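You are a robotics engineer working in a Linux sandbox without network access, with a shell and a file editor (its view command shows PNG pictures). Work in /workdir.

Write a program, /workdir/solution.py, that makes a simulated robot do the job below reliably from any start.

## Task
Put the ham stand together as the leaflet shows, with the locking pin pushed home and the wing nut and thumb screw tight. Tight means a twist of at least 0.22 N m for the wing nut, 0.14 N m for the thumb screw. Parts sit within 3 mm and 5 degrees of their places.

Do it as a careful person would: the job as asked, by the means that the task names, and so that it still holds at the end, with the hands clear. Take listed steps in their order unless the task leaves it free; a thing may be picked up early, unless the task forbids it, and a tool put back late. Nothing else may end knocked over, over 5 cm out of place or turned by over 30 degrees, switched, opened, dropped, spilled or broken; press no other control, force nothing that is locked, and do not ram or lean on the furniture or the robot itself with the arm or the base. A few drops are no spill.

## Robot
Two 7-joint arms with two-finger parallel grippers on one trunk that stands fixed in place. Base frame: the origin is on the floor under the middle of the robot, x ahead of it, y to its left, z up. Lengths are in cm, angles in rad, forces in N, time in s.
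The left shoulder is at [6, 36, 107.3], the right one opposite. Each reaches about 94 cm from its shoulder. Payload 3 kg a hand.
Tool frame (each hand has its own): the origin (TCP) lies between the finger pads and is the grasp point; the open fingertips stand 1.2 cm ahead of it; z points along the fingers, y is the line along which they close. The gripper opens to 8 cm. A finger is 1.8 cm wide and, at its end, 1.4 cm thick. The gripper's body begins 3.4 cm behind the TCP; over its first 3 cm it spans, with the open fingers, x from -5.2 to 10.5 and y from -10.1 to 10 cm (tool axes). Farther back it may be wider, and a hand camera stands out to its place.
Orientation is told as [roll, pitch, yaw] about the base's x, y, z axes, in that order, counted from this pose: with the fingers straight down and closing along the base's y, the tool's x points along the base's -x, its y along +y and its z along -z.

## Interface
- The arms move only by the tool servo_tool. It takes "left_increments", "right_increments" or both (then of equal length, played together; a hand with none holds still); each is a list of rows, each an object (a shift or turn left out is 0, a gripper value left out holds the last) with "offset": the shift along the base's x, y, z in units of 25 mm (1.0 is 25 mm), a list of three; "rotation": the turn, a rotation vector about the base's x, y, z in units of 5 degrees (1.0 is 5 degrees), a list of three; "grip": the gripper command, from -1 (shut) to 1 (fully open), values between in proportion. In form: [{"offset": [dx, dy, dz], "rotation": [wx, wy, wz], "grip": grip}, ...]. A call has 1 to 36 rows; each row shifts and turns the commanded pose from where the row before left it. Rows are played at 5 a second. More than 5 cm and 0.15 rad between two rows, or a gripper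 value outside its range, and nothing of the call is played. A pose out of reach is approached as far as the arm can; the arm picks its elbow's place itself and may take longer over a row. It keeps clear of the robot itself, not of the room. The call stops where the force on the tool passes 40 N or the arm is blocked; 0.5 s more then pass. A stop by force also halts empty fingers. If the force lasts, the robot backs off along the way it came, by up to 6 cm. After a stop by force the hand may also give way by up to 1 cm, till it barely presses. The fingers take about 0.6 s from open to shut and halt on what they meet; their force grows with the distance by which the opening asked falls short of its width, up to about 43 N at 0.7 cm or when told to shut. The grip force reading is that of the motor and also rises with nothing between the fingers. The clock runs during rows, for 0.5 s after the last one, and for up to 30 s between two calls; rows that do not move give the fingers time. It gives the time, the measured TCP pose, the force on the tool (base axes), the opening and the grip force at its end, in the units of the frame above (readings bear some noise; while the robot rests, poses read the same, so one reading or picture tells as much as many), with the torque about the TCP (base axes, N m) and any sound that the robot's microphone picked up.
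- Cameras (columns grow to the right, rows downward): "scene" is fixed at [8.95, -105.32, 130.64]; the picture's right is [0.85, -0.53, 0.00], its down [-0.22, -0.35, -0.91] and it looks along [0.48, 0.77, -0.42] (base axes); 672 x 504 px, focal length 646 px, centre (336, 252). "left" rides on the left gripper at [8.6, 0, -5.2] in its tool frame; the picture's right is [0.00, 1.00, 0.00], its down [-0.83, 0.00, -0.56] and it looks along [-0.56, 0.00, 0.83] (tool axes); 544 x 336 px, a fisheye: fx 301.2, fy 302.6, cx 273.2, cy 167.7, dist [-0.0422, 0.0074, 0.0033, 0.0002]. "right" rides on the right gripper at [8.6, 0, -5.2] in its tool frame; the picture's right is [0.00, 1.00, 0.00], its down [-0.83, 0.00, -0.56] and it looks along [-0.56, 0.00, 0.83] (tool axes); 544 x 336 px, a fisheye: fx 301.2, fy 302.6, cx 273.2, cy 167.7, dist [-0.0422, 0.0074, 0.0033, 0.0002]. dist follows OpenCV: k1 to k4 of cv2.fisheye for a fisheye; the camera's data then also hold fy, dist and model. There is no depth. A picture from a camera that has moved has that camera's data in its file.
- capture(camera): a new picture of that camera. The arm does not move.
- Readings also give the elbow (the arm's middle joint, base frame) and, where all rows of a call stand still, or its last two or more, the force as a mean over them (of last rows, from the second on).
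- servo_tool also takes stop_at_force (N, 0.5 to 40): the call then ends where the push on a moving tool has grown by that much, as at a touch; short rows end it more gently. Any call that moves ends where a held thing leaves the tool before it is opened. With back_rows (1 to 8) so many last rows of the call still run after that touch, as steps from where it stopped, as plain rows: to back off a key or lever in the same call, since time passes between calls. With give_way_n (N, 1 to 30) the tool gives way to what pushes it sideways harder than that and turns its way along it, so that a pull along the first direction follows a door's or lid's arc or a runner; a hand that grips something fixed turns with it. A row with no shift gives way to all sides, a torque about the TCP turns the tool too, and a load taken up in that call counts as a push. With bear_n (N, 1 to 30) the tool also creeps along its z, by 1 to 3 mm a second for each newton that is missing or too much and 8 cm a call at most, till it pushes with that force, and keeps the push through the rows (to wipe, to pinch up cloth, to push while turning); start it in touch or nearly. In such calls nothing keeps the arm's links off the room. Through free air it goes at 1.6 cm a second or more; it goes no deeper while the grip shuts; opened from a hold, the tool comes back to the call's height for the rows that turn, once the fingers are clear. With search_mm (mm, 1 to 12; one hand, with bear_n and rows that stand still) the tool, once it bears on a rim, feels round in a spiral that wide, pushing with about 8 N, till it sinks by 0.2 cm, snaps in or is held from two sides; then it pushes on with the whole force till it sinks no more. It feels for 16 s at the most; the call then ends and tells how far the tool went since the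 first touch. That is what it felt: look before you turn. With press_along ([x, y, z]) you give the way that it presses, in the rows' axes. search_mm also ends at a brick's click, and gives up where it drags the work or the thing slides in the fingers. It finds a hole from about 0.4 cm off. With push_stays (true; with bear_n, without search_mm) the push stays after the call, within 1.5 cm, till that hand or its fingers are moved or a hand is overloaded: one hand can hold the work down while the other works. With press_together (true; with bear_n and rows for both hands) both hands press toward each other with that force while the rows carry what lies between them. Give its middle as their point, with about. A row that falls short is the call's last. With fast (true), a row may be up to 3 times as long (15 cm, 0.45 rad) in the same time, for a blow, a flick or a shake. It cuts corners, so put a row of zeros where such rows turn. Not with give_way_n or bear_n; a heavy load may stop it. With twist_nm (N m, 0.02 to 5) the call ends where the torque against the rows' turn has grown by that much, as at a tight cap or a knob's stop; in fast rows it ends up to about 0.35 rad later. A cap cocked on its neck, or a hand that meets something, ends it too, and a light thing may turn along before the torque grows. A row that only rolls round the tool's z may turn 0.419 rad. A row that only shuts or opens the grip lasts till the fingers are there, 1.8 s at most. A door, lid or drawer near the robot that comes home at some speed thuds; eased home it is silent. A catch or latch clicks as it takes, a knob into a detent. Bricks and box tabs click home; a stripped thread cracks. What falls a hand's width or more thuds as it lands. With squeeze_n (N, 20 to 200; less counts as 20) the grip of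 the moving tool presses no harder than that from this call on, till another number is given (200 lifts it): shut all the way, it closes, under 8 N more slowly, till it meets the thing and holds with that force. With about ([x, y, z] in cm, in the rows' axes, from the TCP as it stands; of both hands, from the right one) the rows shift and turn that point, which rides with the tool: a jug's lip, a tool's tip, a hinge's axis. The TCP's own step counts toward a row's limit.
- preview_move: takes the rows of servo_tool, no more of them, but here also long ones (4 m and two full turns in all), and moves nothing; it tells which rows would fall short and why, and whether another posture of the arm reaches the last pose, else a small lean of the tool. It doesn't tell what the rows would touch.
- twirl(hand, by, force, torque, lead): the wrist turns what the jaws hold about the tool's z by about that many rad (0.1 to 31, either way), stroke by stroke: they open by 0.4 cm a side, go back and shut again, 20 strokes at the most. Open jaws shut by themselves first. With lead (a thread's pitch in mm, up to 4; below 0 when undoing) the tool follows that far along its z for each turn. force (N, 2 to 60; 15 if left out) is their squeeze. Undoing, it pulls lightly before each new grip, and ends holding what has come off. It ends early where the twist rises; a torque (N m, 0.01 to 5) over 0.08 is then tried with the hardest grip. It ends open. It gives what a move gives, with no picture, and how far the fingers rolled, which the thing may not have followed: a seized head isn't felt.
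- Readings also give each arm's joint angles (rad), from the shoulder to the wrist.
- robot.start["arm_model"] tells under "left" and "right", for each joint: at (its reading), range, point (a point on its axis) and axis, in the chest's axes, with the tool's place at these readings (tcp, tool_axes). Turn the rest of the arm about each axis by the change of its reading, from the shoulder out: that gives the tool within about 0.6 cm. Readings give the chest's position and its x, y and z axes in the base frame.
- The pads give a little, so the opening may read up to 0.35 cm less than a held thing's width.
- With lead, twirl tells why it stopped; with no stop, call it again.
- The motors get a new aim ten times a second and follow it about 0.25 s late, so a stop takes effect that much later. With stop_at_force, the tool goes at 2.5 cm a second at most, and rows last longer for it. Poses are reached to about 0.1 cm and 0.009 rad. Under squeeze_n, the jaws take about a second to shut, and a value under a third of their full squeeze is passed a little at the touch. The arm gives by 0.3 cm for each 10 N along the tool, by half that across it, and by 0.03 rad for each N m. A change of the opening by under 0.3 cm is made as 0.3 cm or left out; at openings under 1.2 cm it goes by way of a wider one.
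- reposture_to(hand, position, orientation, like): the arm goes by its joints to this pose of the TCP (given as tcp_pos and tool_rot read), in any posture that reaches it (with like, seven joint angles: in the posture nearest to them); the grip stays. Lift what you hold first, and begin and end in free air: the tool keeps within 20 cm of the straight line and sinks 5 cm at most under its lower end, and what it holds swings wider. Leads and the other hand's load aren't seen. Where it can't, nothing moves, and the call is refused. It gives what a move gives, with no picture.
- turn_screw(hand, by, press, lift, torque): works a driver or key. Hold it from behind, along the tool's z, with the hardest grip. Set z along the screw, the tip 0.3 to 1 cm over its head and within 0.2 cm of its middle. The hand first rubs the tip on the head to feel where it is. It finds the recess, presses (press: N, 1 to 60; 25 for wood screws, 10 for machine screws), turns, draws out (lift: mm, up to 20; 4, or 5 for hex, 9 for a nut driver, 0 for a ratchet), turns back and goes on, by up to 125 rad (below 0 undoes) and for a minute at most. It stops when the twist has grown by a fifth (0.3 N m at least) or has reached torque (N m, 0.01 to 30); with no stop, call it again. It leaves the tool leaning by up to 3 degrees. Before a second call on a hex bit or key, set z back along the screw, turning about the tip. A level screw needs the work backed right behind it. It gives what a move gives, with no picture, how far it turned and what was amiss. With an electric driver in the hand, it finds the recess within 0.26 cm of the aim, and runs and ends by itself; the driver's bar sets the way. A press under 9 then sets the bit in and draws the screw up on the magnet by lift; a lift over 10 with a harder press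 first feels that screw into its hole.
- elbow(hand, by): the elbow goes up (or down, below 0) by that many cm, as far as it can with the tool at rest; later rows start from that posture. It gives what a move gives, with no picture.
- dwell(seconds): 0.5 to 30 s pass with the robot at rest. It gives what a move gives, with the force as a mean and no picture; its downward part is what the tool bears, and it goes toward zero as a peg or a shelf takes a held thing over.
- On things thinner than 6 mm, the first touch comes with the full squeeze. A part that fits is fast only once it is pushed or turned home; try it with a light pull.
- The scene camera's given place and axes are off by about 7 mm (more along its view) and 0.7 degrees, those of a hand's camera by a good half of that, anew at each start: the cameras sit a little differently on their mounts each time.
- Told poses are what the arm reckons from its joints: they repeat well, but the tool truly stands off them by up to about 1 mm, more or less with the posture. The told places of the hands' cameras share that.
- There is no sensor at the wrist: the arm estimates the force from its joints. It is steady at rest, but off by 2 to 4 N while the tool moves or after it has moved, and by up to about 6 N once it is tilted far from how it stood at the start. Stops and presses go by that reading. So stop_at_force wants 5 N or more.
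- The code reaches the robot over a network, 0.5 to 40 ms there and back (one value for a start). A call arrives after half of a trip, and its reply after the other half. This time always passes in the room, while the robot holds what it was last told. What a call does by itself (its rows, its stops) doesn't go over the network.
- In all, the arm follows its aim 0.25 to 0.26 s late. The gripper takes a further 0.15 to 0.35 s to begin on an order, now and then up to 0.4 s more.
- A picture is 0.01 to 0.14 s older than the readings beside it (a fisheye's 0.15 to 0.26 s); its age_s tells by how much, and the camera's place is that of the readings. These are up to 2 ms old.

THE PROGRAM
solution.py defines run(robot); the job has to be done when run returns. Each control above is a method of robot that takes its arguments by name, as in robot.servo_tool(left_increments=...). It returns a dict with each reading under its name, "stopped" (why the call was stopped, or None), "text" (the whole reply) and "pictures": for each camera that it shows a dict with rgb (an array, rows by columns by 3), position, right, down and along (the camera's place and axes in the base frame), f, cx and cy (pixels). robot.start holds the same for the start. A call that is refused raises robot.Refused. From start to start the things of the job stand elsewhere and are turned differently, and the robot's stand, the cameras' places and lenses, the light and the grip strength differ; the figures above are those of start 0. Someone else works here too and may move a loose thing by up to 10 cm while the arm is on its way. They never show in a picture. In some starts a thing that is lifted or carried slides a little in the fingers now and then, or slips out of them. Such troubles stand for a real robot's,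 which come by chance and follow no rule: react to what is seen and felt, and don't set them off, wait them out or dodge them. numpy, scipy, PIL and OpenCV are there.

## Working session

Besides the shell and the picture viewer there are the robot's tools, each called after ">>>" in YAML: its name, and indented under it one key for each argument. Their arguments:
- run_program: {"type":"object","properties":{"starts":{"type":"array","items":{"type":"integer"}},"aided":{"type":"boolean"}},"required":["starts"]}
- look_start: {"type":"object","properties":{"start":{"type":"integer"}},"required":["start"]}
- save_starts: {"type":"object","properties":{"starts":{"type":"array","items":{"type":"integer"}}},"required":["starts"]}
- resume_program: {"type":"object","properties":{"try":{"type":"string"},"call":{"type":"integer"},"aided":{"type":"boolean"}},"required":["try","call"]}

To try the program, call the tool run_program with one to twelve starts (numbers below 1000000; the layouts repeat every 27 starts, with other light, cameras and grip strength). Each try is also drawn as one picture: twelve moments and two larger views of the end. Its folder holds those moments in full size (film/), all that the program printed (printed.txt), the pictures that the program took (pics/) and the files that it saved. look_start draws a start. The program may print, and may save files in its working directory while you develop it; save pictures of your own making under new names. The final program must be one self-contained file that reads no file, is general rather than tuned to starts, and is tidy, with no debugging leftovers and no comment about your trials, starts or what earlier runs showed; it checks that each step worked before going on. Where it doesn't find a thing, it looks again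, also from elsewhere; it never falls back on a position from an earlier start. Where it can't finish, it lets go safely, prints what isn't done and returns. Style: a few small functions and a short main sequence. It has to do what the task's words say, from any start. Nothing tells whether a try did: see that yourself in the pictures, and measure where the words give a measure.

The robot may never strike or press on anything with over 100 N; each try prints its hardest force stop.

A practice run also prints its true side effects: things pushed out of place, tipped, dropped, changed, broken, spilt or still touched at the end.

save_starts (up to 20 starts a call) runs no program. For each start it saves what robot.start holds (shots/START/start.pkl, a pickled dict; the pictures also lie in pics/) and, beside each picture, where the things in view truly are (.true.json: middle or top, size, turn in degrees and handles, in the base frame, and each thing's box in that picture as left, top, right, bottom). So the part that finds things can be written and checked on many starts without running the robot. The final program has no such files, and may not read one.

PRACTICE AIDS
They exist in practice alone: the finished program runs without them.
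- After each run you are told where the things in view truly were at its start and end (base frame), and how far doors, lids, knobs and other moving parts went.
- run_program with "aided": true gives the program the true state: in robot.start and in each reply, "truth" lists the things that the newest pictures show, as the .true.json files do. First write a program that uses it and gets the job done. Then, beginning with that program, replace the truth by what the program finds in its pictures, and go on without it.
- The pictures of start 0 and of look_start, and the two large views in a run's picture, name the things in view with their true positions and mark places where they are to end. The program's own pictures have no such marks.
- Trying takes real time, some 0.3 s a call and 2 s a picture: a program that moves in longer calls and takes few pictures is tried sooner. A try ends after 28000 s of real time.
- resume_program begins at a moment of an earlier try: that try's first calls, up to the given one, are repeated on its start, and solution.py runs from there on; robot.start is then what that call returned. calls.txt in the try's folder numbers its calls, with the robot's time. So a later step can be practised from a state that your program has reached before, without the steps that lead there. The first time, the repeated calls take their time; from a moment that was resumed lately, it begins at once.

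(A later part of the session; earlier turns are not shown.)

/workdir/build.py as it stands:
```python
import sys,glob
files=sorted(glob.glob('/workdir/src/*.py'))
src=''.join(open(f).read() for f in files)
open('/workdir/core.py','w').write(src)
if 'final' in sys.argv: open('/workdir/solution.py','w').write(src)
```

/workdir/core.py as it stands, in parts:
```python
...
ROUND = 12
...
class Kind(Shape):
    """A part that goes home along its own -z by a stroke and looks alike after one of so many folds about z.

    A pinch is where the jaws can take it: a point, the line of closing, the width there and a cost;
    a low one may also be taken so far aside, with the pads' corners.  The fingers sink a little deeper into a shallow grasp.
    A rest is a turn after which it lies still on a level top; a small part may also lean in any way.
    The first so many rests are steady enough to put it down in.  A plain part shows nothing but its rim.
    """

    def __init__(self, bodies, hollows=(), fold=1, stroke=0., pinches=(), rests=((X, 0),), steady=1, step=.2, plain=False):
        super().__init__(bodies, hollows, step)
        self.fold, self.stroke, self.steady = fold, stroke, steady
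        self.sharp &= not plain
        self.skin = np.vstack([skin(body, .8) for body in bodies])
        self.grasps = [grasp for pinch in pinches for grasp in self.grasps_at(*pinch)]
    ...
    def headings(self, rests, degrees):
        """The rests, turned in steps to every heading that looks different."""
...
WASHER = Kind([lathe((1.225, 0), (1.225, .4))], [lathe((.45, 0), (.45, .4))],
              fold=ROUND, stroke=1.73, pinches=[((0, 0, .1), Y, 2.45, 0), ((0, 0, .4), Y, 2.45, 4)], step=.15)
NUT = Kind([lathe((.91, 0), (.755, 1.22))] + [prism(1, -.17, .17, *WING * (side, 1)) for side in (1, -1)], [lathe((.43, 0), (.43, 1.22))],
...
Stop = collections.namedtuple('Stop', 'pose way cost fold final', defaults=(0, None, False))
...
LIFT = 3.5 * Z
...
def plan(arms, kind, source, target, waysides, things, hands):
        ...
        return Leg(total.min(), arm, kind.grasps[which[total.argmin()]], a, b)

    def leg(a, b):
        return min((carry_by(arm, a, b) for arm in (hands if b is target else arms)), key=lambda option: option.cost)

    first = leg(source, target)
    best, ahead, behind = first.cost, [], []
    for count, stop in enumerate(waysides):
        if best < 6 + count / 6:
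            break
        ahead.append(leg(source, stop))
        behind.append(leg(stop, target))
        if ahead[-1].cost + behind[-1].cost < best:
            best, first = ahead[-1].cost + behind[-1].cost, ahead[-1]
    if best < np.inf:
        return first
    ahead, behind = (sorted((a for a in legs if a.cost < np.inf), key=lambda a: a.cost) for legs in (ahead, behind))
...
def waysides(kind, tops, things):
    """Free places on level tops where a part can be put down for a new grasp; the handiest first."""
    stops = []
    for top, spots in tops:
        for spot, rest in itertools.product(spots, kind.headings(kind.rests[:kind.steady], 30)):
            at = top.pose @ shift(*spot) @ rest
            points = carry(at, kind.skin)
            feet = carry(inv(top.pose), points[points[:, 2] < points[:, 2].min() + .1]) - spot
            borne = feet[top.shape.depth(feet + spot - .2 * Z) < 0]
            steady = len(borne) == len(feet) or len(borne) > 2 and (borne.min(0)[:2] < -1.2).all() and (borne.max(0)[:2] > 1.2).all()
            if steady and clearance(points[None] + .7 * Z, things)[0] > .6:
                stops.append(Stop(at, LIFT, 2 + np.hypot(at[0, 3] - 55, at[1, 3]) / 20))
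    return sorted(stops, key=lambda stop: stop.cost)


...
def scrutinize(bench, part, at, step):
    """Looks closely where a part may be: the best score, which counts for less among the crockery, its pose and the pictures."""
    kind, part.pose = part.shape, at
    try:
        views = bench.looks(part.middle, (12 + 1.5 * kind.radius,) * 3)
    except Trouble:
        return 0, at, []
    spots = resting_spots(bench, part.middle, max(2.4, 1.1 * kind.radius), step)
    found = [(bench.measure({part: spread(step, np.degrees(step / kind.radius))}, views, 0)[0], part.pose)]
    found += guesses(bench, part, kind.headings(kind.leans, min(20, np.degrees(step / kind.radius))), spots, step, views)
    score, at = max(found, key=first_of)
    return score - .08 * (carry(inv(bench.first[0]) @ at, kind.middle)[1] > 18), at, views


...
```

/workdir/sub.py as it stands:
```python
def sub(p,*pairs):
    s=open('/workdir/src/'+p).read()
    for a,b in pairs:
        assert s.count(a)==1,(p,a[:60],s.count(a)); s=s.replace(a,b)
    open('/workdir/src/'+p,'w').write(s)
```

```bash
cd /workdir && cat runs/046_start8/trace.txt | cut -c1-250 | grep -v "fit@" | head -80
```

```text
  32   78   96    cal [0.49 0.55] boa bas[ 0.1  0.  -0. ]
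  43  132  176    close upright 0.54 [74.8 26.  81.4]
  52  180  251    close collar 0.53 [67.  26.5 81.5]
  62  222  303    close thumb screw 0.52 [54.  -8.1 80.3]
  73  268  364    close wing nut 0.44 [71.  18.4 82.7]
  82  302  407    close dish 0.41 [58.7 32.4 81.4]
  94  337  441    close dish 0.22 [53.7 -5.6 78.1]
 106  371  475    close dish 0.16 [85.5  3.4 78.1]
 116  400  505    close dish 0.12 [ 93.1 -21.9  78.9]
 126  430  534    close dish 0.13 [90.7  8.  84.1]
 133  453  562    cal [0.59 0.54 0.52 0.52 0.55 0.56 0.55 0.55 0.55 0.61 0.46 0.48] boa bas[ 0.1  0.  -0. ] pin[-0.1 -0.   0.1] spi[-0. -0.  0.] fir[-0.  -0.   0.1] sec[ 0.  -0.   0.1] was[-0.  0.  0.] upr[0.  0.  0.1] col[0.  0.  0.1] thu[-0. -0.  0
 133  453  569 RESULT wing nut no stroke
 135  476  588    shut left 0.0 34.5 [0.2, -0.4, -0.8]
 138  487  600    bear left 6  [-0.06 -0.18 -0.29] [-0.1 -0.1 -0.1] [[-0.1, -1.1, 5.4]] 
 139  489  603 DRAG way [-2.1 -2.1  0. ] went [-2.07 -2.01 -1.86] from z 84.78 tilt 45 [-0.1, 0.3, -0.8] None
 149  510  630    close wing nut 0.55 [70.8 18.3 82.3]
 149  510  630 RESULT wing nut [([71.1, 19.5, 82.1], 176.0, 118)] -> [([71.0, 19.4, 82.2], 173.0, 97)] fit [71.  19.4 82.2] tilt 96
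 151  526  643    shut right 0.0 33.7 [1.0, 2.4, -0.4]
 154  536  652    bear right 6  [ 0.08  0.02 -0.24] [0. 0. 0.] [[0.7, 0.6, 4.7]] 
 155  538  654 DRAG way [-0. -3.  0.] went [-0.07 -3.07 -0.43] from z 84.54 tilt 30 [-0.6, 1.4, 1.3] None
 165  553  672    close thumb screw 0.54 [52.5 -7.1 80.4]
 165  553  672 RESULT thumb screw [([55.6, -6.9, 81.1], 174.0, 69)] -> [([54.5, -7.1, 81.1], -125.0, 69)] fit [54.5 -7.1 81.1] tilt 70
 175  573  691    shut right 2.21 44.0 [0.4, 0.5, -0.4]
 194  605  742    shut left 0.0 34.2 [0.8, -1.3, -0.6]
 197  616  754    bear left 6  [ 0.05  0.02 -0.17] [ 0.1 -0.1  0.1] [[-0.7, 1.3, 6.2]] 
 198  619  764 DRAG way [ 6. -1. -0.] went [ 5.91 -0.93 -0.02] from z 83.01 tilt 0 [-1.4, 0.8, 7.5] None
 208  640  787    close washer 0.57 [72.1 11.  81.4]
 208  640  787 RESULT washer [([66.6, 11.9, 81.6], 84.0, 0)] -> [([72.1, 11.1, 81.6], 84.0, 0)] fit [72.1 11.  81.6] tilt 0
 208  640  787 RESULT washer no stroke
 209  643  791    shut left 0.0 33.8 [-0.5, -0.7, -1.3]
 213  657  804    bear left 6  [ 0.05 -0.07 -0.08] [-0.4 -0.3 -0.1] [[-0.3, -0.8, 5.7]] 
 214  661  813 DRAG way [ 1.  -6.9 -0. ] went [ 1.07 -6.65 -0.59] from z 83.37 tilt 15 [1.5, 2.4, 6.3] None
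 225  682  837    close washer 0.25 [75.   3.8 81.2]
 234  703  861    close washer 0.59 [72.1 11.  81.5]
 234  703  861 RESULT washer [([72.1, 11.1, 81.6], 84.0, 0)] -> [([72.1, 11.1, 81.6], 84.0, 0)] fit [72.1 11.  81.7] tilt 1
 234  703  861 == snap 234 lean
 234  703  861 grasp [np.float64(6.054281127878562), np.float64(20.60446043852305)]
 235  706  864    shut left 0.0 33.7 [0.3, -0.4, 1.3]
 238  720  879    bear left 20  [ 0.09  0.02 -0.28] [ 0.1 -0.2  0. ] [[-6.1, -0.6, 21.7]] 
 239  722  884    [239 servo_tool] stopped in row 8 (left hand): the force on the tool passed its limit at 40 N (the readings are from after the stop); the commanded pose is now the measured one
 239  722  884 DRAG way [-0.  3.  0.] went [0.24 1.69 0.  ] from z 82.61 tilt 0 [0.9, 3.7, 4.0] stopped in row 8 (left hand): the force on the tool passed its limit at 40 N (the readings are from after the stop); the commanded pose is now the measure
 274  811  984    cal [0.5  0.55] boa bas[0. 0. 0.]
 284  840 1015    close washer 0.56 [72.1 11.1 81.4]
 291  861 1038    cal [0.59 0.55 0.54 0.53 0.52 0.5  0.31 0.58 0.63 0.51 0.57 0.6 ] boa bas[ 0.  0. -0.] upr[0.  0.  0.1] pin[-0.1 -0.   0.1] col[0.  0.  0.1] spi[-0.  -0.1  0. ] fir[-0.  -0.1 -0.2] sec[ 0.  -0.   0.1] thu[-0.  0. -0.] win[-0.  -0.1 
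 291  861 1038 RESULT board True ([([66.5, 22.0, 81.7], -90.0, 0)], [([72.1, 11.1, 81.6], 84.0, 0)]) [([66.5, 22.0, 81.7], -90.0, 0)] [([72.1, 11.1, 81.6], 84.0, 0)] fit [72.1 11.1 81.6] 0.9999481471107247
 293  872 1049    shut left 0.0 0.0 [-0.3, -1.1, 0.0]
 296  881 1060    bear left 6  [ 0.01  0.02 -0.18] [-0.1 -0.1 -0.1] [[-1.8, 0.4, 6.7]] 
 297  886 1072 DRAG way [0. 8. 0.] went [ 0.02  7.94 -0.01] from z 90.77 tilt 30 [-1.2, -2.9, 5.9] None
 307  910 1106    close collar 0.54 [67.  34.5 81.4]
 307  910 1106 RESULT collar [([67.0, 26.5, 85.3], -90.0, 0)] -> [([67.0, 34.5, 85.3], -89.0, 0)] fit [67.  34.5 85.4] tilt 0
 308  923 1116 clock 923 real 1116
```

View /workdir/runs/046_start8/film.png

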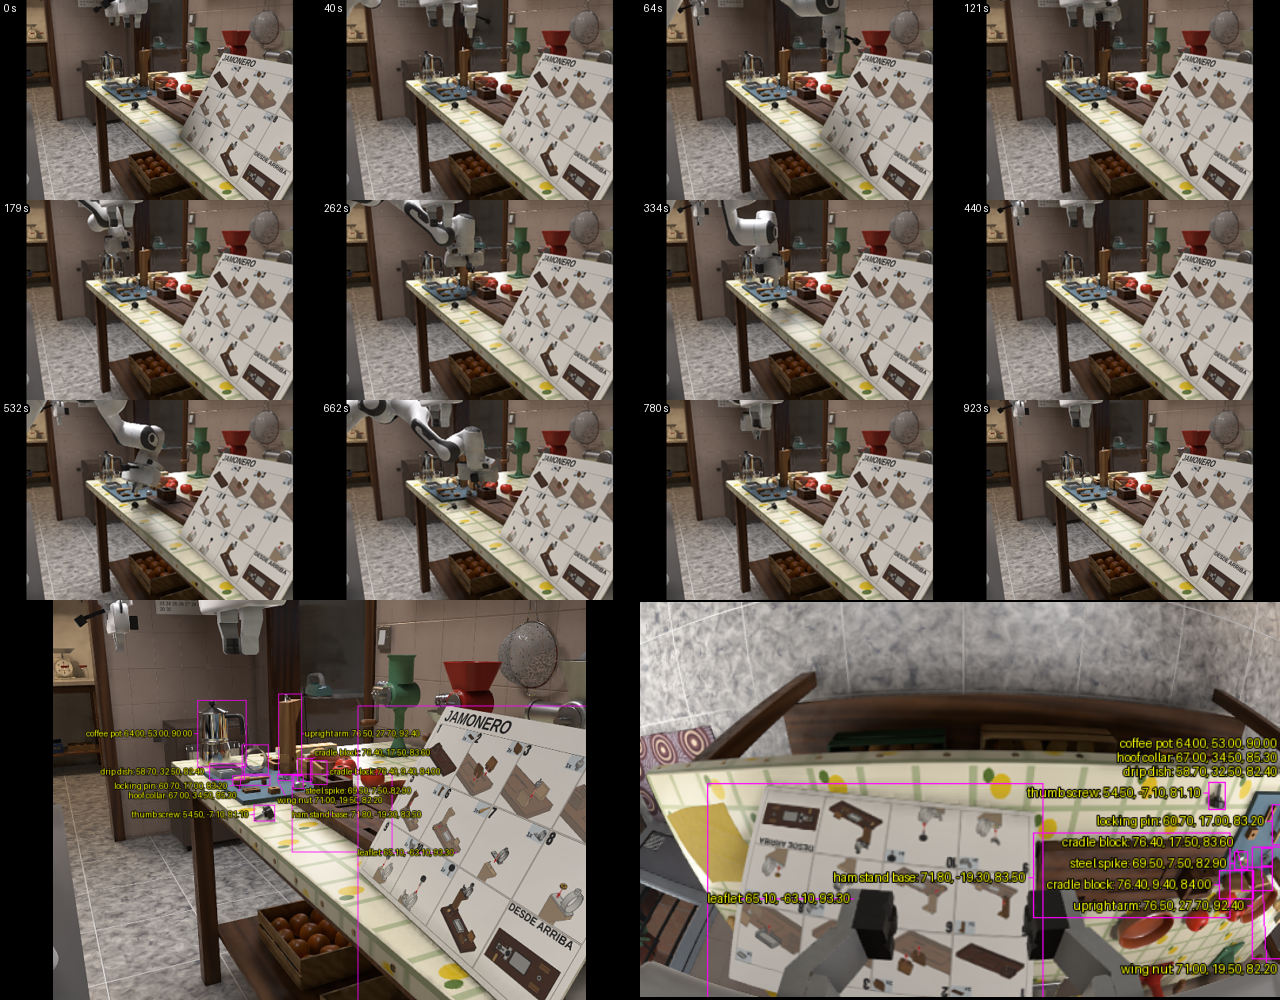

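```bash
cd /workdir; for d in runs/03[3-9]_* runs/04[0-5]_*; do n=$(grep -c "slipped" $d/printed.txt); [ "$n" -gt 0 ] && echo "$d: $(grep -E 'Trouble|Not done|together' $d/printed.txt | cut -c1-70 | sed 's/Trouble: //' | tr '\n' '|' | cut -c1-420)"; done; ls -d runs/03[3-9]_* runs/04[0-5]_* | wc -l
```

```text
runs/033_start10: 399 the washer has slipped out|493 the washer is not in sight|544 the dish is out of its place|1159 the wing nut does not get tight|1520 the wing nut does not get tight|1837 the wing nut does not get tight|2117 the wing nut does not get tight|2407 the wing nut does not get tight|2719 the wing nut does not get tight|2722 Not done: wing nut, thumb screw|
runs/035_start133: 331 the pin has slipped out|473 the collar is not where it was|558 the right arm finds no free way|561 the right arm finds no free way|604 the collar is out of its place|874 the wing nut is not in its place|1060 The ham stand is together.|
runs/035_start141: 474 the board is not where it was|598 the wing nut has slipped out|890 The ham stand is together.|
runs/036_start159: 157 the hand met something on its way to the second block|207 the hand met something on its way to the second block|256 the hand met something on its way to the second block|408 the dish has slipped out|518 the dish is not in sight|619 the dish is not in sight|711 the dish is not in sight|714 Not done: dish, upright, pin, collar, washer, wing nut, thumb scre|
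runs/038_start203: the spike has slipped out|the collar is not where it was|the thumb screw is not in its place|the thumb screw is not in sight|the thumb screw is not in sight|the thumb screw is not in sight|the thumb screw is not in sight|the thumb screw is not in sight|Not done: thumb screw|
runs/038_start212: the second block has slipped out|the pin is not in its place|the right hand has no room to hold the stand|The ham stand is together.|
runs/039_start217: 110 the second block has slipped out|492 the upright is not where it was|799 The ham stand is together.|
runs/039_start225: 111 the first block has slipped out|209 the first block is not in sight|323 the first block has slipped out|482 the second block has slipped out|637 the dish is not in its place|1286 The ham stand is together.|
runs/039_start226: 189 the spike has slipped out|830 The ham stand is together.|
runs/039_start236: 82 the first block has slipped out|635 The ham stand is together.|
runs/040_start246: the dish has slipped out|the dish has slipped out|The ham stand is together.|
runs/040_start253: the first block has slipped out|the thumb screw does not go down|The ham stand is together.|
runs/040_start255: the first block has slipped out|the dish does not go down|stopped in row 12 (left hand): the force on the tool passed i|The ham stand is together.|
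runs/040_start261: the wing nut has slipped out|The ham stand is together.|
runs/040_start262: the left arm cannot reach|the dish has slipped out|the dish is not in its place|the dish is not in its place|the dish does not go down|The ham stand is together.|
runs/043_start295: 143 the upright has slipped out|282 the pin is not in its place|
runs/045_start305: the dish has slipped out|the thumb screw does not go down|The ham stand is together.|
runs/045_start307: the upright has slipped out|The ham stand is together.|
runs/045_start316: the base does not slide|the first block has slipped out|the washer has slipped out|there is no way to grasp the washer and carry it to its place|the washer is not in sight|there is no way to grasp the washer and carry it to its place|there is no way to grasp the washer and carry it to its place|there is no way to grasp the washer and carry it to its place|there is no way to grasp the washer and carry it to its place|
runs/045_start322: the first block has slipped out|the upright does not go down|the collar has slipped out|the jaws missed the washer|The ham stand is together.|
71
```

```bash
cd /workdir && cat pl.py | head -30; cat pw.py; cat pf.py; ls runs/045_start309; grep -n "search_mm" runs/045_start309/calls.txt | cut -c1-200 | head; grep -n "search_mm" runs/045_start305/calls.txt | cut -c1-200 | head; head -5 runs/045_start309/calls.txt | cut -c1-300
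```

```text
"pl.py RUN FROM TO: the pictures of a final try with call, clock, camera place and the tool's tilt"
import sys,glob,json,numpy as np
R='/workdir/runs/'+sys.argv[1]
F=sorted(glob.glob(R+'/pics/*.json'),key=lambda f:int(f.split('/')[-1].split('_')[0]))[3:]
C=[l.split() for l in open(R+'/calls.txt')]; cap=[c for c in C if c[3]=='capture']; out=[]
for i,(f,c) in enumerate(zip(F,cap)):
    j=json.load(open(f)); p,a,d=(np.array(j[k]) for k in('position','along','down')); z=.83*a-.56*d; x=-.56*a-.83*d; t=p-8.6*x+5.2*z
    if len(sys.argv)==2:
        if p[0]<37 and p[2]>123 and 'left' in f: out.append('%d(c%s)'%(i,c[0]))
    elif int(sys.argv[2])<=i<int(sys.argv[3]): out.append('%d c%s %s%s t%.0f%s'%(i,c[0],f.split('_')[-1][0],t.round(1),np.degrees(np.arccos(-z[2]/np.linalg.norm(z))),'\n' if len(out)%3==2 else ' |'))
print(*out)
"pw.py RUN '[ids]' [width] [x0 y0 x1 y1]: chosen pictures of a final try"
import sys,glob,cv2,numpy as np
F=sorted(glob.glob('/workdir/runs/%s/pics/*.png'%sys.argv[1]),key=lambda f:int(f.split('/')[-1].split('_')[0]))[3:]
w=int(sys.argv[3]) if len(sys.argv)>3 else 400; x0,y0,x1,y1=map(int,sys.argv[4:8]) if len(sys.argv)>4 else (0,0,544,336); ims=[]
for i in eval(sys.argv[2]):
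    im=cv2.resize(cv2.imread(F[i])[y0:y1,x0:x1],(w,w*(y1-y0)//(x1-x0)),interpolation=cv2.INTER_AREA); cv2.putText(im,'%d %s'%(i,F[i].split('_')[-1][0]),(3,14),0,.5,(0,0,255),1); ims.append(im)
n=1600//w; ims+=[ims[0]*0]*(-len(ims)%n)
cv2.imwrite('/tmp/a.png',np.vstack([np.hstack(ims[k:k+n]) for k in range(0,len(ims),n)]))
"views from a final try's pictures"
import glob,json,cv2,numpy as np,types
from core import *
class A: pass
MOUNT=pose((8.6,0,-5.2),Rotation.from_matrix(np.c_[(0,1,0),(-.83,0,-.56),(-.56,0,.83)]).as_matrix())
ARMS={}
def pview(run,i,width=8):
    f=sorted(glob.glob('/workdir/runs/%s/pics/*.png'%run),key=lambda f:int(f.split('/')[-1].split('_')[0]))[3:][i]
    j=json.load(open(f[:-3]+'json')); j['rgb']=cv2.imread(f)[...,::-1]; side=f.split('_')[-1][:-4]
    a=ARMS.setdefault(side,A()); a.side=side; a.width=width; a.mount=getattr(a,'mount',MOUNT); a.note=lambda r:r
    a.tool=pose(j['position'],Rotation.from_matrix(np.c_[j['right'],j['down'],j['along']]).as_matrix())@inv(MOUNT)
    a.robot=types.SimpleNamespace(dwell=lambda **k:0,capture=lambda **k:{'pictures':{side:j}})
    return View(a)
def draw(v,things):
    im=np.ascontiguousarray(v.lens['rgb'][...,::-1]); im=cv2.resize(np.uint8(255*(im/255)**.7),None,fx=1.45,fy=1.45)
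    for t in things:
        for p in v.outline(t,things)[1]: cv2.circle(im,tuple(int(x) for x in (p+.5)*1.45),1,(0,255,0),-1)
    return im
calls.txt
film
film.png
pics
printed.txt
solution.py
1 3.0 s servo_tool
2 5.2 s servo_tool
3 6.2 s dwell
4 6.2 s capture
5 7.2 s dwell
```

```bash
cd /workdir && python pl.py 045_start309; python pl.py 045_start305; cat runs/045_start309/printed.txt runs/045_start305/printed.txt; ls runs/045_start309/pics/*.png | wc -l;  ls runs/045_start305/pics/*.png | wc -l
```

```text
0(c4) 143(c831) 162(c929)
0(c4) 54(c260) 117(c696) 139(c802)
Trouble: the thumb screw does not go down
The ham stand is together.
Trouble: the dish has slipped out
Trouble: the thumb screw does not go down
The ham stand is together.
177
154
```

```bash
cd /workdir && python pl.py 045_start309 128 162; echo; python pl.py 045_start305 106 140
```

```text
128 c645 r[ 74.7  -6.2 107.5] t0 | 129 c680 r[ 74.7  -6.2 107.6] t0 | 130 c684 r[ 74.6  -6.2 107.1] t0
 131 c721 r[ 74.5  -6.2 107. ] t0 | 132 c725 r[ 74.7  -6.2 106.6] t0 | 133 c760 r[ 74.7  -6.  107.2] t0
 134 c764 r[ 74.3  -5.5 106.7] t10 | 135 c781 r[ 74.5  -5.6 107.2] t11 | 136 c785 r[72.   7.5 87.6] t15
 137 c793 r[73.   7.6 87.8] t15 | 138 c796 r[ 74.4 -12.5 114.1] t16 | 139 c799 r[ 74.2 -12.3 113.2] t15
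 140 c809 r[73.1  7.5 87.7] t15 | 141 c812 r[72.9  7.7 87. ] t16 | 142 c822 r[72.2  8.1 87.6] t16
 143 c831 l[ 44.   26.7 119.9] t0 | 144 c833 r[ 43.9 -21.3 120. ] t0 | 145 c837 l[ 77.6  27.3 100.5] t30
 146 c840 l[ 71.9  21.9 100.8] t0 | 147 c843 l[ 77.4  26.5 100.8] t1 | 148 c846 l[ 81.4  21.9 100.8] t0
 149 c850 r[ 71.2 -23.3 102.1] t0 | 150 c853 r[ 78.2 -23.4 102.1] t0 | 151 c857 r[ 75.8 -25.6 101.9] t30
 152 c860 r[ 64.8 -12.  104.3] t15 | 153 c864 r[ 70.   -4.6 111.4] t30 | 154 c867 r[ 72.6  -5.2 112.6] t15
 155 c872 r[72.1  7.6 87.7] t14 | 156 c884 r[72.8  7.6 87.7] t14 | 157 c887 r[ 74.6 -12.2 114.1] t16
 158 c890 r[ 74.6 -12.2 113.2] t15 | 159 c899 r[ 73.8 -12.1 114.4] t13 | 160 c903 r[ 74.7 -12.3 113.7] t0
 161 c925 r[ 74.4 -12.2 113.4] t0 |

106 c637 r[ 72.1  -5.1 107.2] t1 | 107 c642 l[57.  -5.6 85.6] t9 | 108 c654 l[56.6 -6.1 85.4] t9
 109 c657 l[ 71.8 -10.7 113.8] t58 | 110 c660 l[ 71.9 -10.6 113. ] t56 | 111 c672 l[56.7 -6.  85.5] t12
 112 c675 l[56.7 -6.  82.9] t15 | 113 c681 l[57.7 -5.5 85.4] t17 | 114 c685 r[56.7 -2.2 88.4] t30
 115 c688 r[56.5 -7.4 90.1] t0 | 116 c691 r[54.9 -6.7 90.1] t0 | 117 c696 l[ 43.9  21.7 120. ] t0
 118 c698 r[ 43.9 -26.2 120.1] t1 | 119 c702 l[ 67.5  21.9 100.7] t15 | 120 c705 l[ 68.3  25.5 100.3] t0
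 121 c708 l[ 70.1  20.7 100.3] t0 | 122 c711 l[62.1 29.4 98.7] t15 | 123 c715 r[ 68.6 -22.3 102.2] t0
 124 c718 r[ 72.6 -24.5 102. ] t30 | 125 c722 r[ 75.4 -21.8 102.2] t0 | 126 c725 r[ 73.8 -18.3 113.3] t14
 127 c728 r[54.7 -7.5 90. ] t0 | 128 c731 r[55.7 -6.5 89.9] t1 | 129 c734 r[56.4 -7.5 90. ] t0
 130 c737 r[ 72.6  -7.8 112.5] t15 | 131 c740 r[ 72.6  -5.1 112.9] t0 | 132 c744 r[57.5 -6.3 85.7] t10
 133 c752 r[57.  -6.6 85.5] t10 | 134 c755 r[ 72.4 -11.4 113.9] t59 | 135 c758 r[ 72.4 -11.3 113.1] t57
 136 c772 r[ 72.3 -14.5 113.1] t56 | 137 c776 r[ 72.4 -11.1 113.9] t1 | 138 c798 r[ 72.  -11.2 113.6] t1
 139 c802 l[ 43.9  23.1 119.9] t0 |
```

```bash
cd /workdir && python pw.py 045_start309 "[137,138,139,157,158,159]" 530 120 90 420 300; cp /tmp/a.png /tmp/b.png; python pw.py 045_start305 "[108,109,110,133,134,135]" 530 120 90 420 300; python -c "
import cv2,numpy as np
cv2.imwrite('/tmp/a.png',np.vstack([cv2.imread('/tmp/b.png'),cv2.imread('/tmp/a.png')]))"; sed -n '799,810p' runs/045_start309/calls.txt | tr '\n' '|'; echo; sed -n '890,900p' runs/045_start309/calls.txt | tr '\n' '|'; echo; sed -n '660,672p' runs/045_start305/calls.txt | tr '\n' '|'; echo;  sed -n '758,772p' runs/045_start305/calls.txt | tr '\n' '|'
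```

```text
799 1627.5 s capture|800 1628.8 s servo_tool|801 1629.5 s servo_tool|802 1631.1 s servo_tool|803 1633.2 s servo_tool|804 1650.0 s servo_tool|805 1651.3 s servo_tool|806 1652.5 s servo_tool|807 1658.5 s servo_tool|808 1659.5 s dwell|809 1659.5 s capture|810 1660.8 s servo_tool|
890 1831.7 s capture|891 1832.9 s servo_tool|892 1833.6 s servo_tool|893 1834.3 s servo_tool|894 1836.8 s servo_tool|895 1839.4 s servo_tool|896 1840.7 s servo_tool|897 1842.2 s servo_tool|898 1843.2 s dwell|899 1843.2 s capture|900 1844.7 s servo_tool|
660 1348.1 s capture|661 1349.2 s servo_tool|662 1349.9 s servo_tool|663 1350.6 s servo_tool|664 1351.3 s servo_tool|665 1352.8 s servo_tool|666 1354.9 s servo_tool|667 1371.6 s servo_tool|668 1372.9 s servo_tool|669 1374.0 s servo_tool|670 1383.1 s servo_tool|671 1384.1 s dwell|672 1384.1 s capture|
758 1580.1 s capture|759 1581.2 s servo_tool|760 1581.9 s servo_tool|761 1582.6 s servo_tool|762 1583.3 s servo_tool|763 1584.0 s servo_tool|764 1584.7 s servo_tool|765 1586.1 s servo_tool|766 1588.2 s servo_tool|767 1592.3 s servo_tool|768 1594.8 s servo_tool|769 1596.2 s servo_tool|770 1597.7 s servo_tool|771 1598.7 s dwell|772 1598.7 s capture|
```

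View /tmp/a.png

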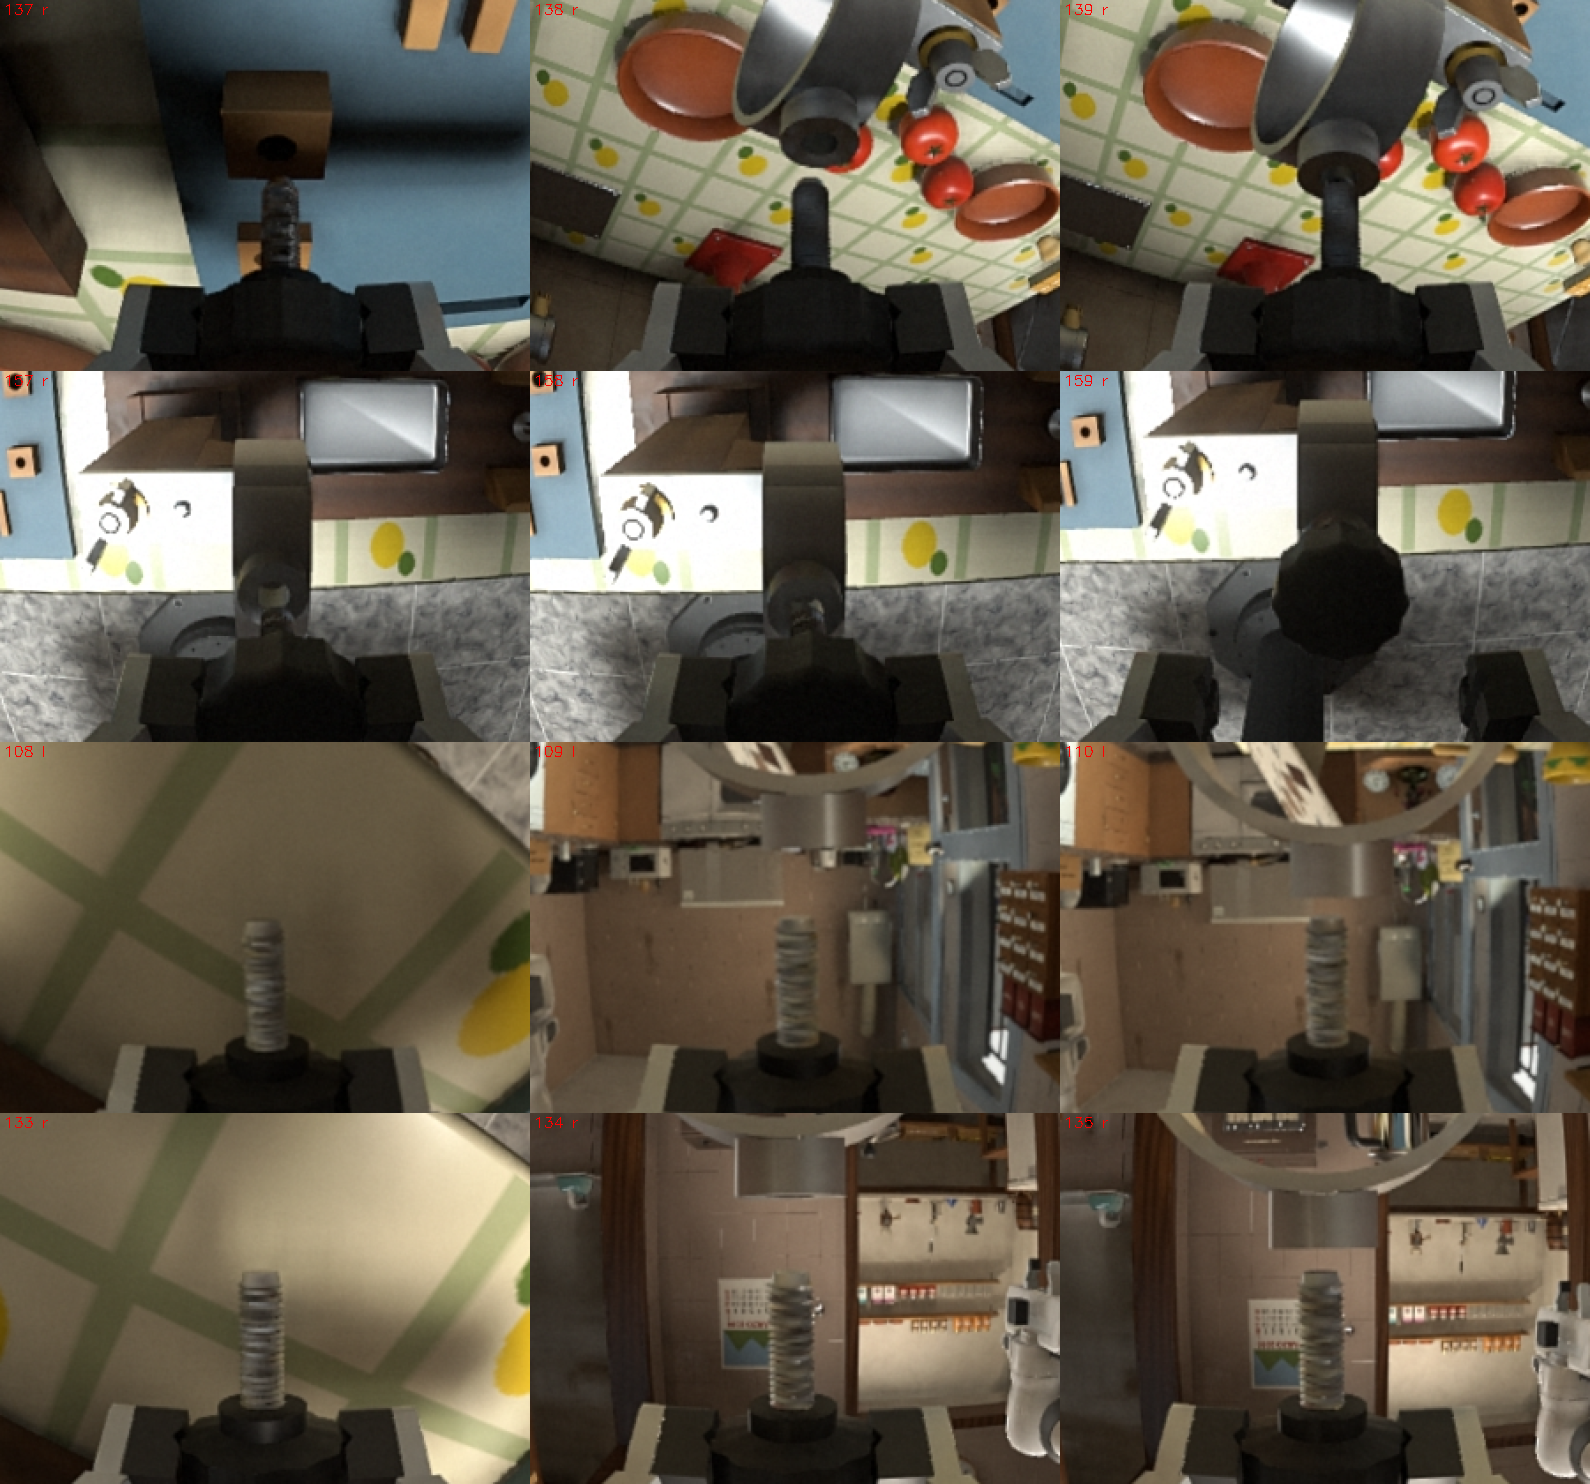

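```bash
cd /workdir && cat mc.py; cat mc2.py; cat t15.py; cat sub.py
```

```text
"offline: share of random resting poses in which a dropped part can be grasped.  mc.py PARTS LAYOUTS"
from fake import *
import warnings; warnings.simplefilter('ignore')
def scene(s,name):
    robot=Fake(s); b=Bench(robot); seed(b,s); CUR['bench']=b
    path=base_path(b)
    if path: b.things['base'].pose=path[-1]
    for n in LEAFLET:
        if n==name: break
        b.things[n].pose=place_of(b,b.things[n]); b.done.append(n)
    b.park_both(); return b
def drop(b,part,rng):
    "a steady rest near the way from the holder to the place; half of them slide on till they touch something"
    k=part.shape; others=[t for t in b.things.values() if t is not part]
    a,c=part.middle[:2],place_of(b,part)[:2,3]
    while 1:
        xy=a+(c-a)*rng.uniform(0,1)**1.5+rng.normal(size=2)*3.5
        if carry(inv(b.first[0]),np.r_[xy,80])[1]<-15: continue
        ri=rng.integers(len(k.rests) if k is not WASHER else 1); CUR['ri']=ri; rest=turn(Z,rng.uniform(0,360)*(k is not WASHER))@k.rests[ri]
        free=lambda at:clearance(carry(at,k.skin)[None]+.08*Z,others)[0]>0
        for h in (0,1.4,2.32,2.44,2.8):
            at=shift(*xy,80+h)@rest
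            if free(at): break
        else: continue
        P=carry(at,k.skin); feet=P[P[:,2]<P[:,2].min()+.1]
        held=lambda d:h==0 or np.mean(clearance((feet+d-.2*Z)[:,None],others)<0)>.8
        if not held(0*Z): continue
        if rng.random()<.5:
            w=turn(Z,rng.uniform(0,360))[:3,0]*.1; d=0*Z
            for _ in range(40):
                if not free(shift(*d+w)@at) or not held(d+w) or carry(inv(b.first[0]),np.r_[xy,80]+d)[1]<-15: break
                d=d+w
            at=shift(*d)@at
        return at,h
if __name__=='__main__':
  for name in [n for n in LEAFLET if n[:3] in sys.argv[1]]:
    bad=[];N=0
    for s in map(int,sys.argv[2:]):
        b=scene(s,name); part=b.things[name]; home=part.pose; rng=np.random.default_rng(s)
        for i in range(15):
            part.pose=home; part.pose,h=drop(b,part,rng); level(part); N+=1
            c=min(visit(arm,part.shape,Stop(part.pose,LIFT),part.shape.grasps,b.obstacles(None,part))[0].min() for arm in b.arms)
            if c<=30 and os.environ.get('FULL'): c=plan(b.arms,part.shape,Stop(part.pose,LIFT),target_of(b,part),stops_for(b,part),b.obstacles(None,part),b.arms).cost; c=0 if c<1e9 else bad.append('CHAIN') or 99
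            if c>30: bad.append('%d/%d r%d h%.1f %s%s'%(s,i,CUR['ri'],h,carry(inv(b.first[0]),part.middle)[:2].round(),'C'*cornered(b,part)))
    print(name,len(bad),'of',N,*bad,flush=True)
"offline: do drags make dropped parts graspable?  mc2.py PARTS LAYOUTS"
from mc import *
import re
_d=core.drag; _f=Arm.follow
def follow(arm,poses,**k):
    if k.get('bear_n'): CUR['way']=(poses[-1]-arm.tool)[:3,3]; CUR['tilt']=np.degrees(np.arccos(-arm.tool[2,2].clip(-1,1)))
    return _f(arm,poses,**k)
Arm.follow=follow
def ok(b,part):
    level(part); return min(visit(arm,part.shape,Stop(part.pose,LIFT),part.shape.grasps,b.obstacles(None,part))[0].min() for arm in b.arms)<30
def fall(b,part):
    others=[t for t in b.things.values() if t is not part]; P=carry(part.pose,part.shape.skin); c=np.r_[part.middle[:2],P[:,2].min()]
    d=0
    while c[2]-d>80.05 and clearance((c-(d+.1)*Z)[None,None],others)[0]>0: d+=.05
    for _ in range(30):
        if clearance((P-(d-.1)*Z)[None],others)[0]>0: break
        P=P+.1*unit(CUR['way']); part.pose=shift(*.1*unit(CUR['way']))@part.pose
    part.pose=shift(z=-d)@part.pose; return d
for name in [n for n in LEAFLET if n[:3] in sys.argv[1]]:
    out=[];t0=time.time()
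    for s in map(int,sys.argv[2:]):
        b=scene(s,name); part=b.things[name]; home=part.pose; rng=np.random.default_rng(s)
        for i in range(15):
            part.pose=home; part.pose,h=drop(b,part,rng)
            if ok(b,part): continue
            t='%d/%d h%.0f%s'%(s,i,h,carry(inv(b.first[0]),part.middle)[:2].round().astype(int))
            for k in range(3):
                try:
                    if not dislodge(b,part): t+=' NONE'; break
                except Trouble as e: t+=' '+str(e)[-14:]; break
                part.pose=shift(*CUR['way'])@part.pose; d=fall(b,part); t+=' >%s t%.0f%s'%((b.first[0][:3,:3].T@CUR['way'])[:2].round().astype(int),CUR['tilt'],'v'*bool(d>.6))
                if ok(b,part): t+=' ok'; break
            out.append(re.sub(r'\[ +','[',t)); b.park_both()
    print(name,'%.0fs'%(time.time()-t0),sum(o.endswith('ok') for o in out),'of',len(out),' | '.join(out),flush=True)
"offline: the whole job on the kinematic stand-in.  t15.py all|fir,sec LAYOUTS ; env FAR, NOISE"
from fake import *
import contextlib,warnings; warnings.simplefilter('ignore')
core.rough_fit=lambda*a:0
core.FAR=float(os.environ.get('FAR',core.FAR)); NOISE=int(os.environ.get('NOISE',1))
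def wrap(name,pre=None,post=None):
    f=getattr(core,name)
    def g(*a,**k):
        if pre: pre(*a,**k)
        r=f(*a,**k)
        return post and post(r,*a,**k) or r
    setattr(core,name,g)
def say(t): CUR['txt']+=t
tilt=lambda arm:np.degrees(np.arccos(-arm.tool[2,2].clip(-1,1)))
wrap('seize',lambda bench,arm,part,grasp:setattr(arm.robot,'want',grasp.width))
wrap('pick',lambda bench,leg,part:say(leg.arm.side[0]+('[%s]'%part.name[:3] if part.name!=CUR['name'] else '')),lambda r,bench,leg,part:say('%.0f%s'%(tilt(leg.arm),'(%.0f)'%leg.cost if leg.cost>7 else '')))
wrap('slide_base',lambda *a:say(' SLIDE'))
wrap('brace',None,lambda r,b,arm,k:say('H%.0f%s'%(tilt(arm),'p'*(arm.width<.1))))
wrap('turning_room',None,lambda r,*a:say('T%s%d'%(r[0].side[0],r[2])))
Fake.twirl=lambda s,**k:dict(s.s,stopped='twist',text='twist')
def _ins(r,b,arm,p,*a,**k):
    if p.shape is NUT and CUR['strokes']: p.pose=place_of(b,p)@turn(Z,CUR['spin'])
wrap('inspect',None,_ins)
wrap('wring',lambda arm,t:say('W%s%.0f'%(arm.side[0],tilt(arm))))
def bear(arm,way,n,**k):
    if arm.held and arm.held.shape is NUT: arm.move(shift(z=-.7)@arm.tool)
    if arm.held and arm.held.shape is PIN: arm.move(shift(*way*offset(CUR['bench'],arm.held)[0])@arm.tool)
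Arm.bear=bear
Arm.twist=lambda arm,n:1. if n==2 else 0
_roll=Arm.roll
def roll(arm,deg,*a,**k):
    _roll(arm,min(deg,10) if CUR["strokes"]>2 else deg,*a,**k); b=CUR['bench']; p=b.things[CUR['name']]; CUR['strokes']+=deg>0
    if CUR['strokes']>2 and deg>10: return 'torque'
Arm.roll=roll
for s in map(int,sys.argv[2:]):
    robot=Fake(s); bench=Bench(robot); t0=time.time(); CUR.update(txt='',s=s,bench=bench); seed(bench,s); bench.fences()
    rng=np.random.default_rng(s+100*NOISE)
    if NOISE:
        for t in bench.things.values(): t.nudge(rng.normal(size=6)*((.05,.05,.03,.005,.005,.01) if t.name in LEAFLET else (.05,.05,.02,0,0,.002)))
    for n in ['base']+list(LEAFLET):
        CUR.update(name=n,strokes=0,spin=float(os.environ.get('SPIN',rng.uniform(0,180))))
        for attempt in range(2):
          try:
            if n=='base': base_path(bench) and core.slide_base(bench,base_path(bench))
            elif n[:3] in sys.argv[1] or sys.argv[1]=='all': 
                say(' '+n[:3]+':')
                if cornered(bench,bench.things[n]):
                    say('SHOVE'); shove_board(bench); B=bench.things['board']
                    for t in [B]+[bench.things[m] for m in bench.to_do() if bench.things[m].middle[2]>82]: t.pose=shift(2.2)@t.pose
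                install(bench,n)
            break
          except Trouble as e:
            say('FAIL(%s@%s)'%(str(e)[:40],'/'.join(f.name for f in traceback.extract_tb(sys.exc_info()[2])[2:] if f.name not in 'g')))
            open('/tmp/fail_%d_%s.pkl'%(s,n[:3]),'wb').write(dumps((bench,robot.s))); let_go(bench)
            if 'no way to grasp' in str(e): break
        if n!='base' and n not in bench.done: bench.things[n].pose=place_of(bench,bench.things[n]); bench.done.append(n)
    for a in bench.arms: bench.park(a)
    print(s,'%.0fs'%(time.time()-t0),CUR['txt'],flush=True); LOG.clear()
def sub(p,*pairs):
    s=open('/workdir/src/'+p).read()
    for a,b in pairs:
        assert s.count(a)==1,(p,a[:60],s.count(a)); s=s.replace(a,b)
    open('/workdir/src/'+p,'w').write(s)
```

```bash
cd /workdir && cat > p.py <<'EOF'
from sub import sub
sub('b_parts.py',
("""              fold=ROUND, stroke=1.73, pinches=[((0, 0, .1), Y, 2.45, 0), ((0, 0, .4), Y, 2.45, 4)], step=.15)""",
"""              fold=ROUND, stroke=1.73, rests=[(X, 0), (X, 65)], step=.15,
              pinches=[((0, 0, .1), Y, 2.45, 0), ((0, 0, .4), Y, 2.45, 4), ((0, 0, .5), Y, 2.45, 9, .6), ((.95, 0, .2), Z, .4, 6)])"""),
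("The first so many rests are steady enough to put it down in.","It is put down in one of the first so many rests if it can be."))
sub('e_plan.py',
("if best < 6 + count / 6:","if best < max(stop.cost, 6 + count / 6):"),
("""    stops = []
    for top, spots in tops:
        for spot, rest in itertools.product(spots, kind.headings(kind.rests[:kind.steady], 30)):""",
"""    stops, rests = [], [(at, 25 * (k >= kind.steady)) for k, rest in enumerate(kind.rests) for at in kind.headings([rest], 30)]
    for top, spots in tops:
        for spot, (rest, cost) in itertools.product(spots, rests):"""),
("Stop(at, LIFT, 2 + np.hypot","Stop(at, LIFT, cost + 2 + np.hypot"))
EOF
python p.py && python build.py && OMP_NUM_THREADS=1 python -c "
from core import *
import collections
print(len(WASHER.grasps), collections.Counter((g.width,round(g.cost,1)) for g in WASHER.grasps))
" && (OMP_NUM_THREADS=1 timeout 500 python mc.py was 0 1 2 3 4 5 | cut -c1-900)
```

```text
336 Counter({(2.45, 10.8): 48, (0.4, 6.3): 48, (0.4, 7.0): 48, (0.4, 7.8): 48, (2.45, 0.3): 24, (2.45, 1.0): 24, (2.45, 1.8): 24, (2.45, 4.3): 24, (2.45, 5.0): 24, (2.45, 5.8): 24})
washer 17 of 90 0/1 r0 h0.0 [20. -9.] 0/2 r0 h0.0 [19. -5.] 0/4 r0 h2.8 [24. -8.] 0/5 r0 h2.8 [33. -2.] 0/6 r0 h2.8 [26.  2.] 0/7 r0 h2.8 [22. -3.] 0/12 r0 h2.8 [22. -5.] 1/1 r0 h1.4 [16.  1.] 1/3 r0 h0.0 [19. -1.] 2/4 r0 h2.4 [35. -9.] 2/8 r0 h2.8 [45. -6.] 2/9 r0 h2.4 [41. -7.] 4/0 r0 h2.8 [28. -7.] 4/9 r0 h2.8 [ 28. -10.] 5/5 r0 h2.8 [30. -9.] 5/9 r0 h2.8 [25.  1.] 5/11 r0 h1.4 [11. -5.]
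```

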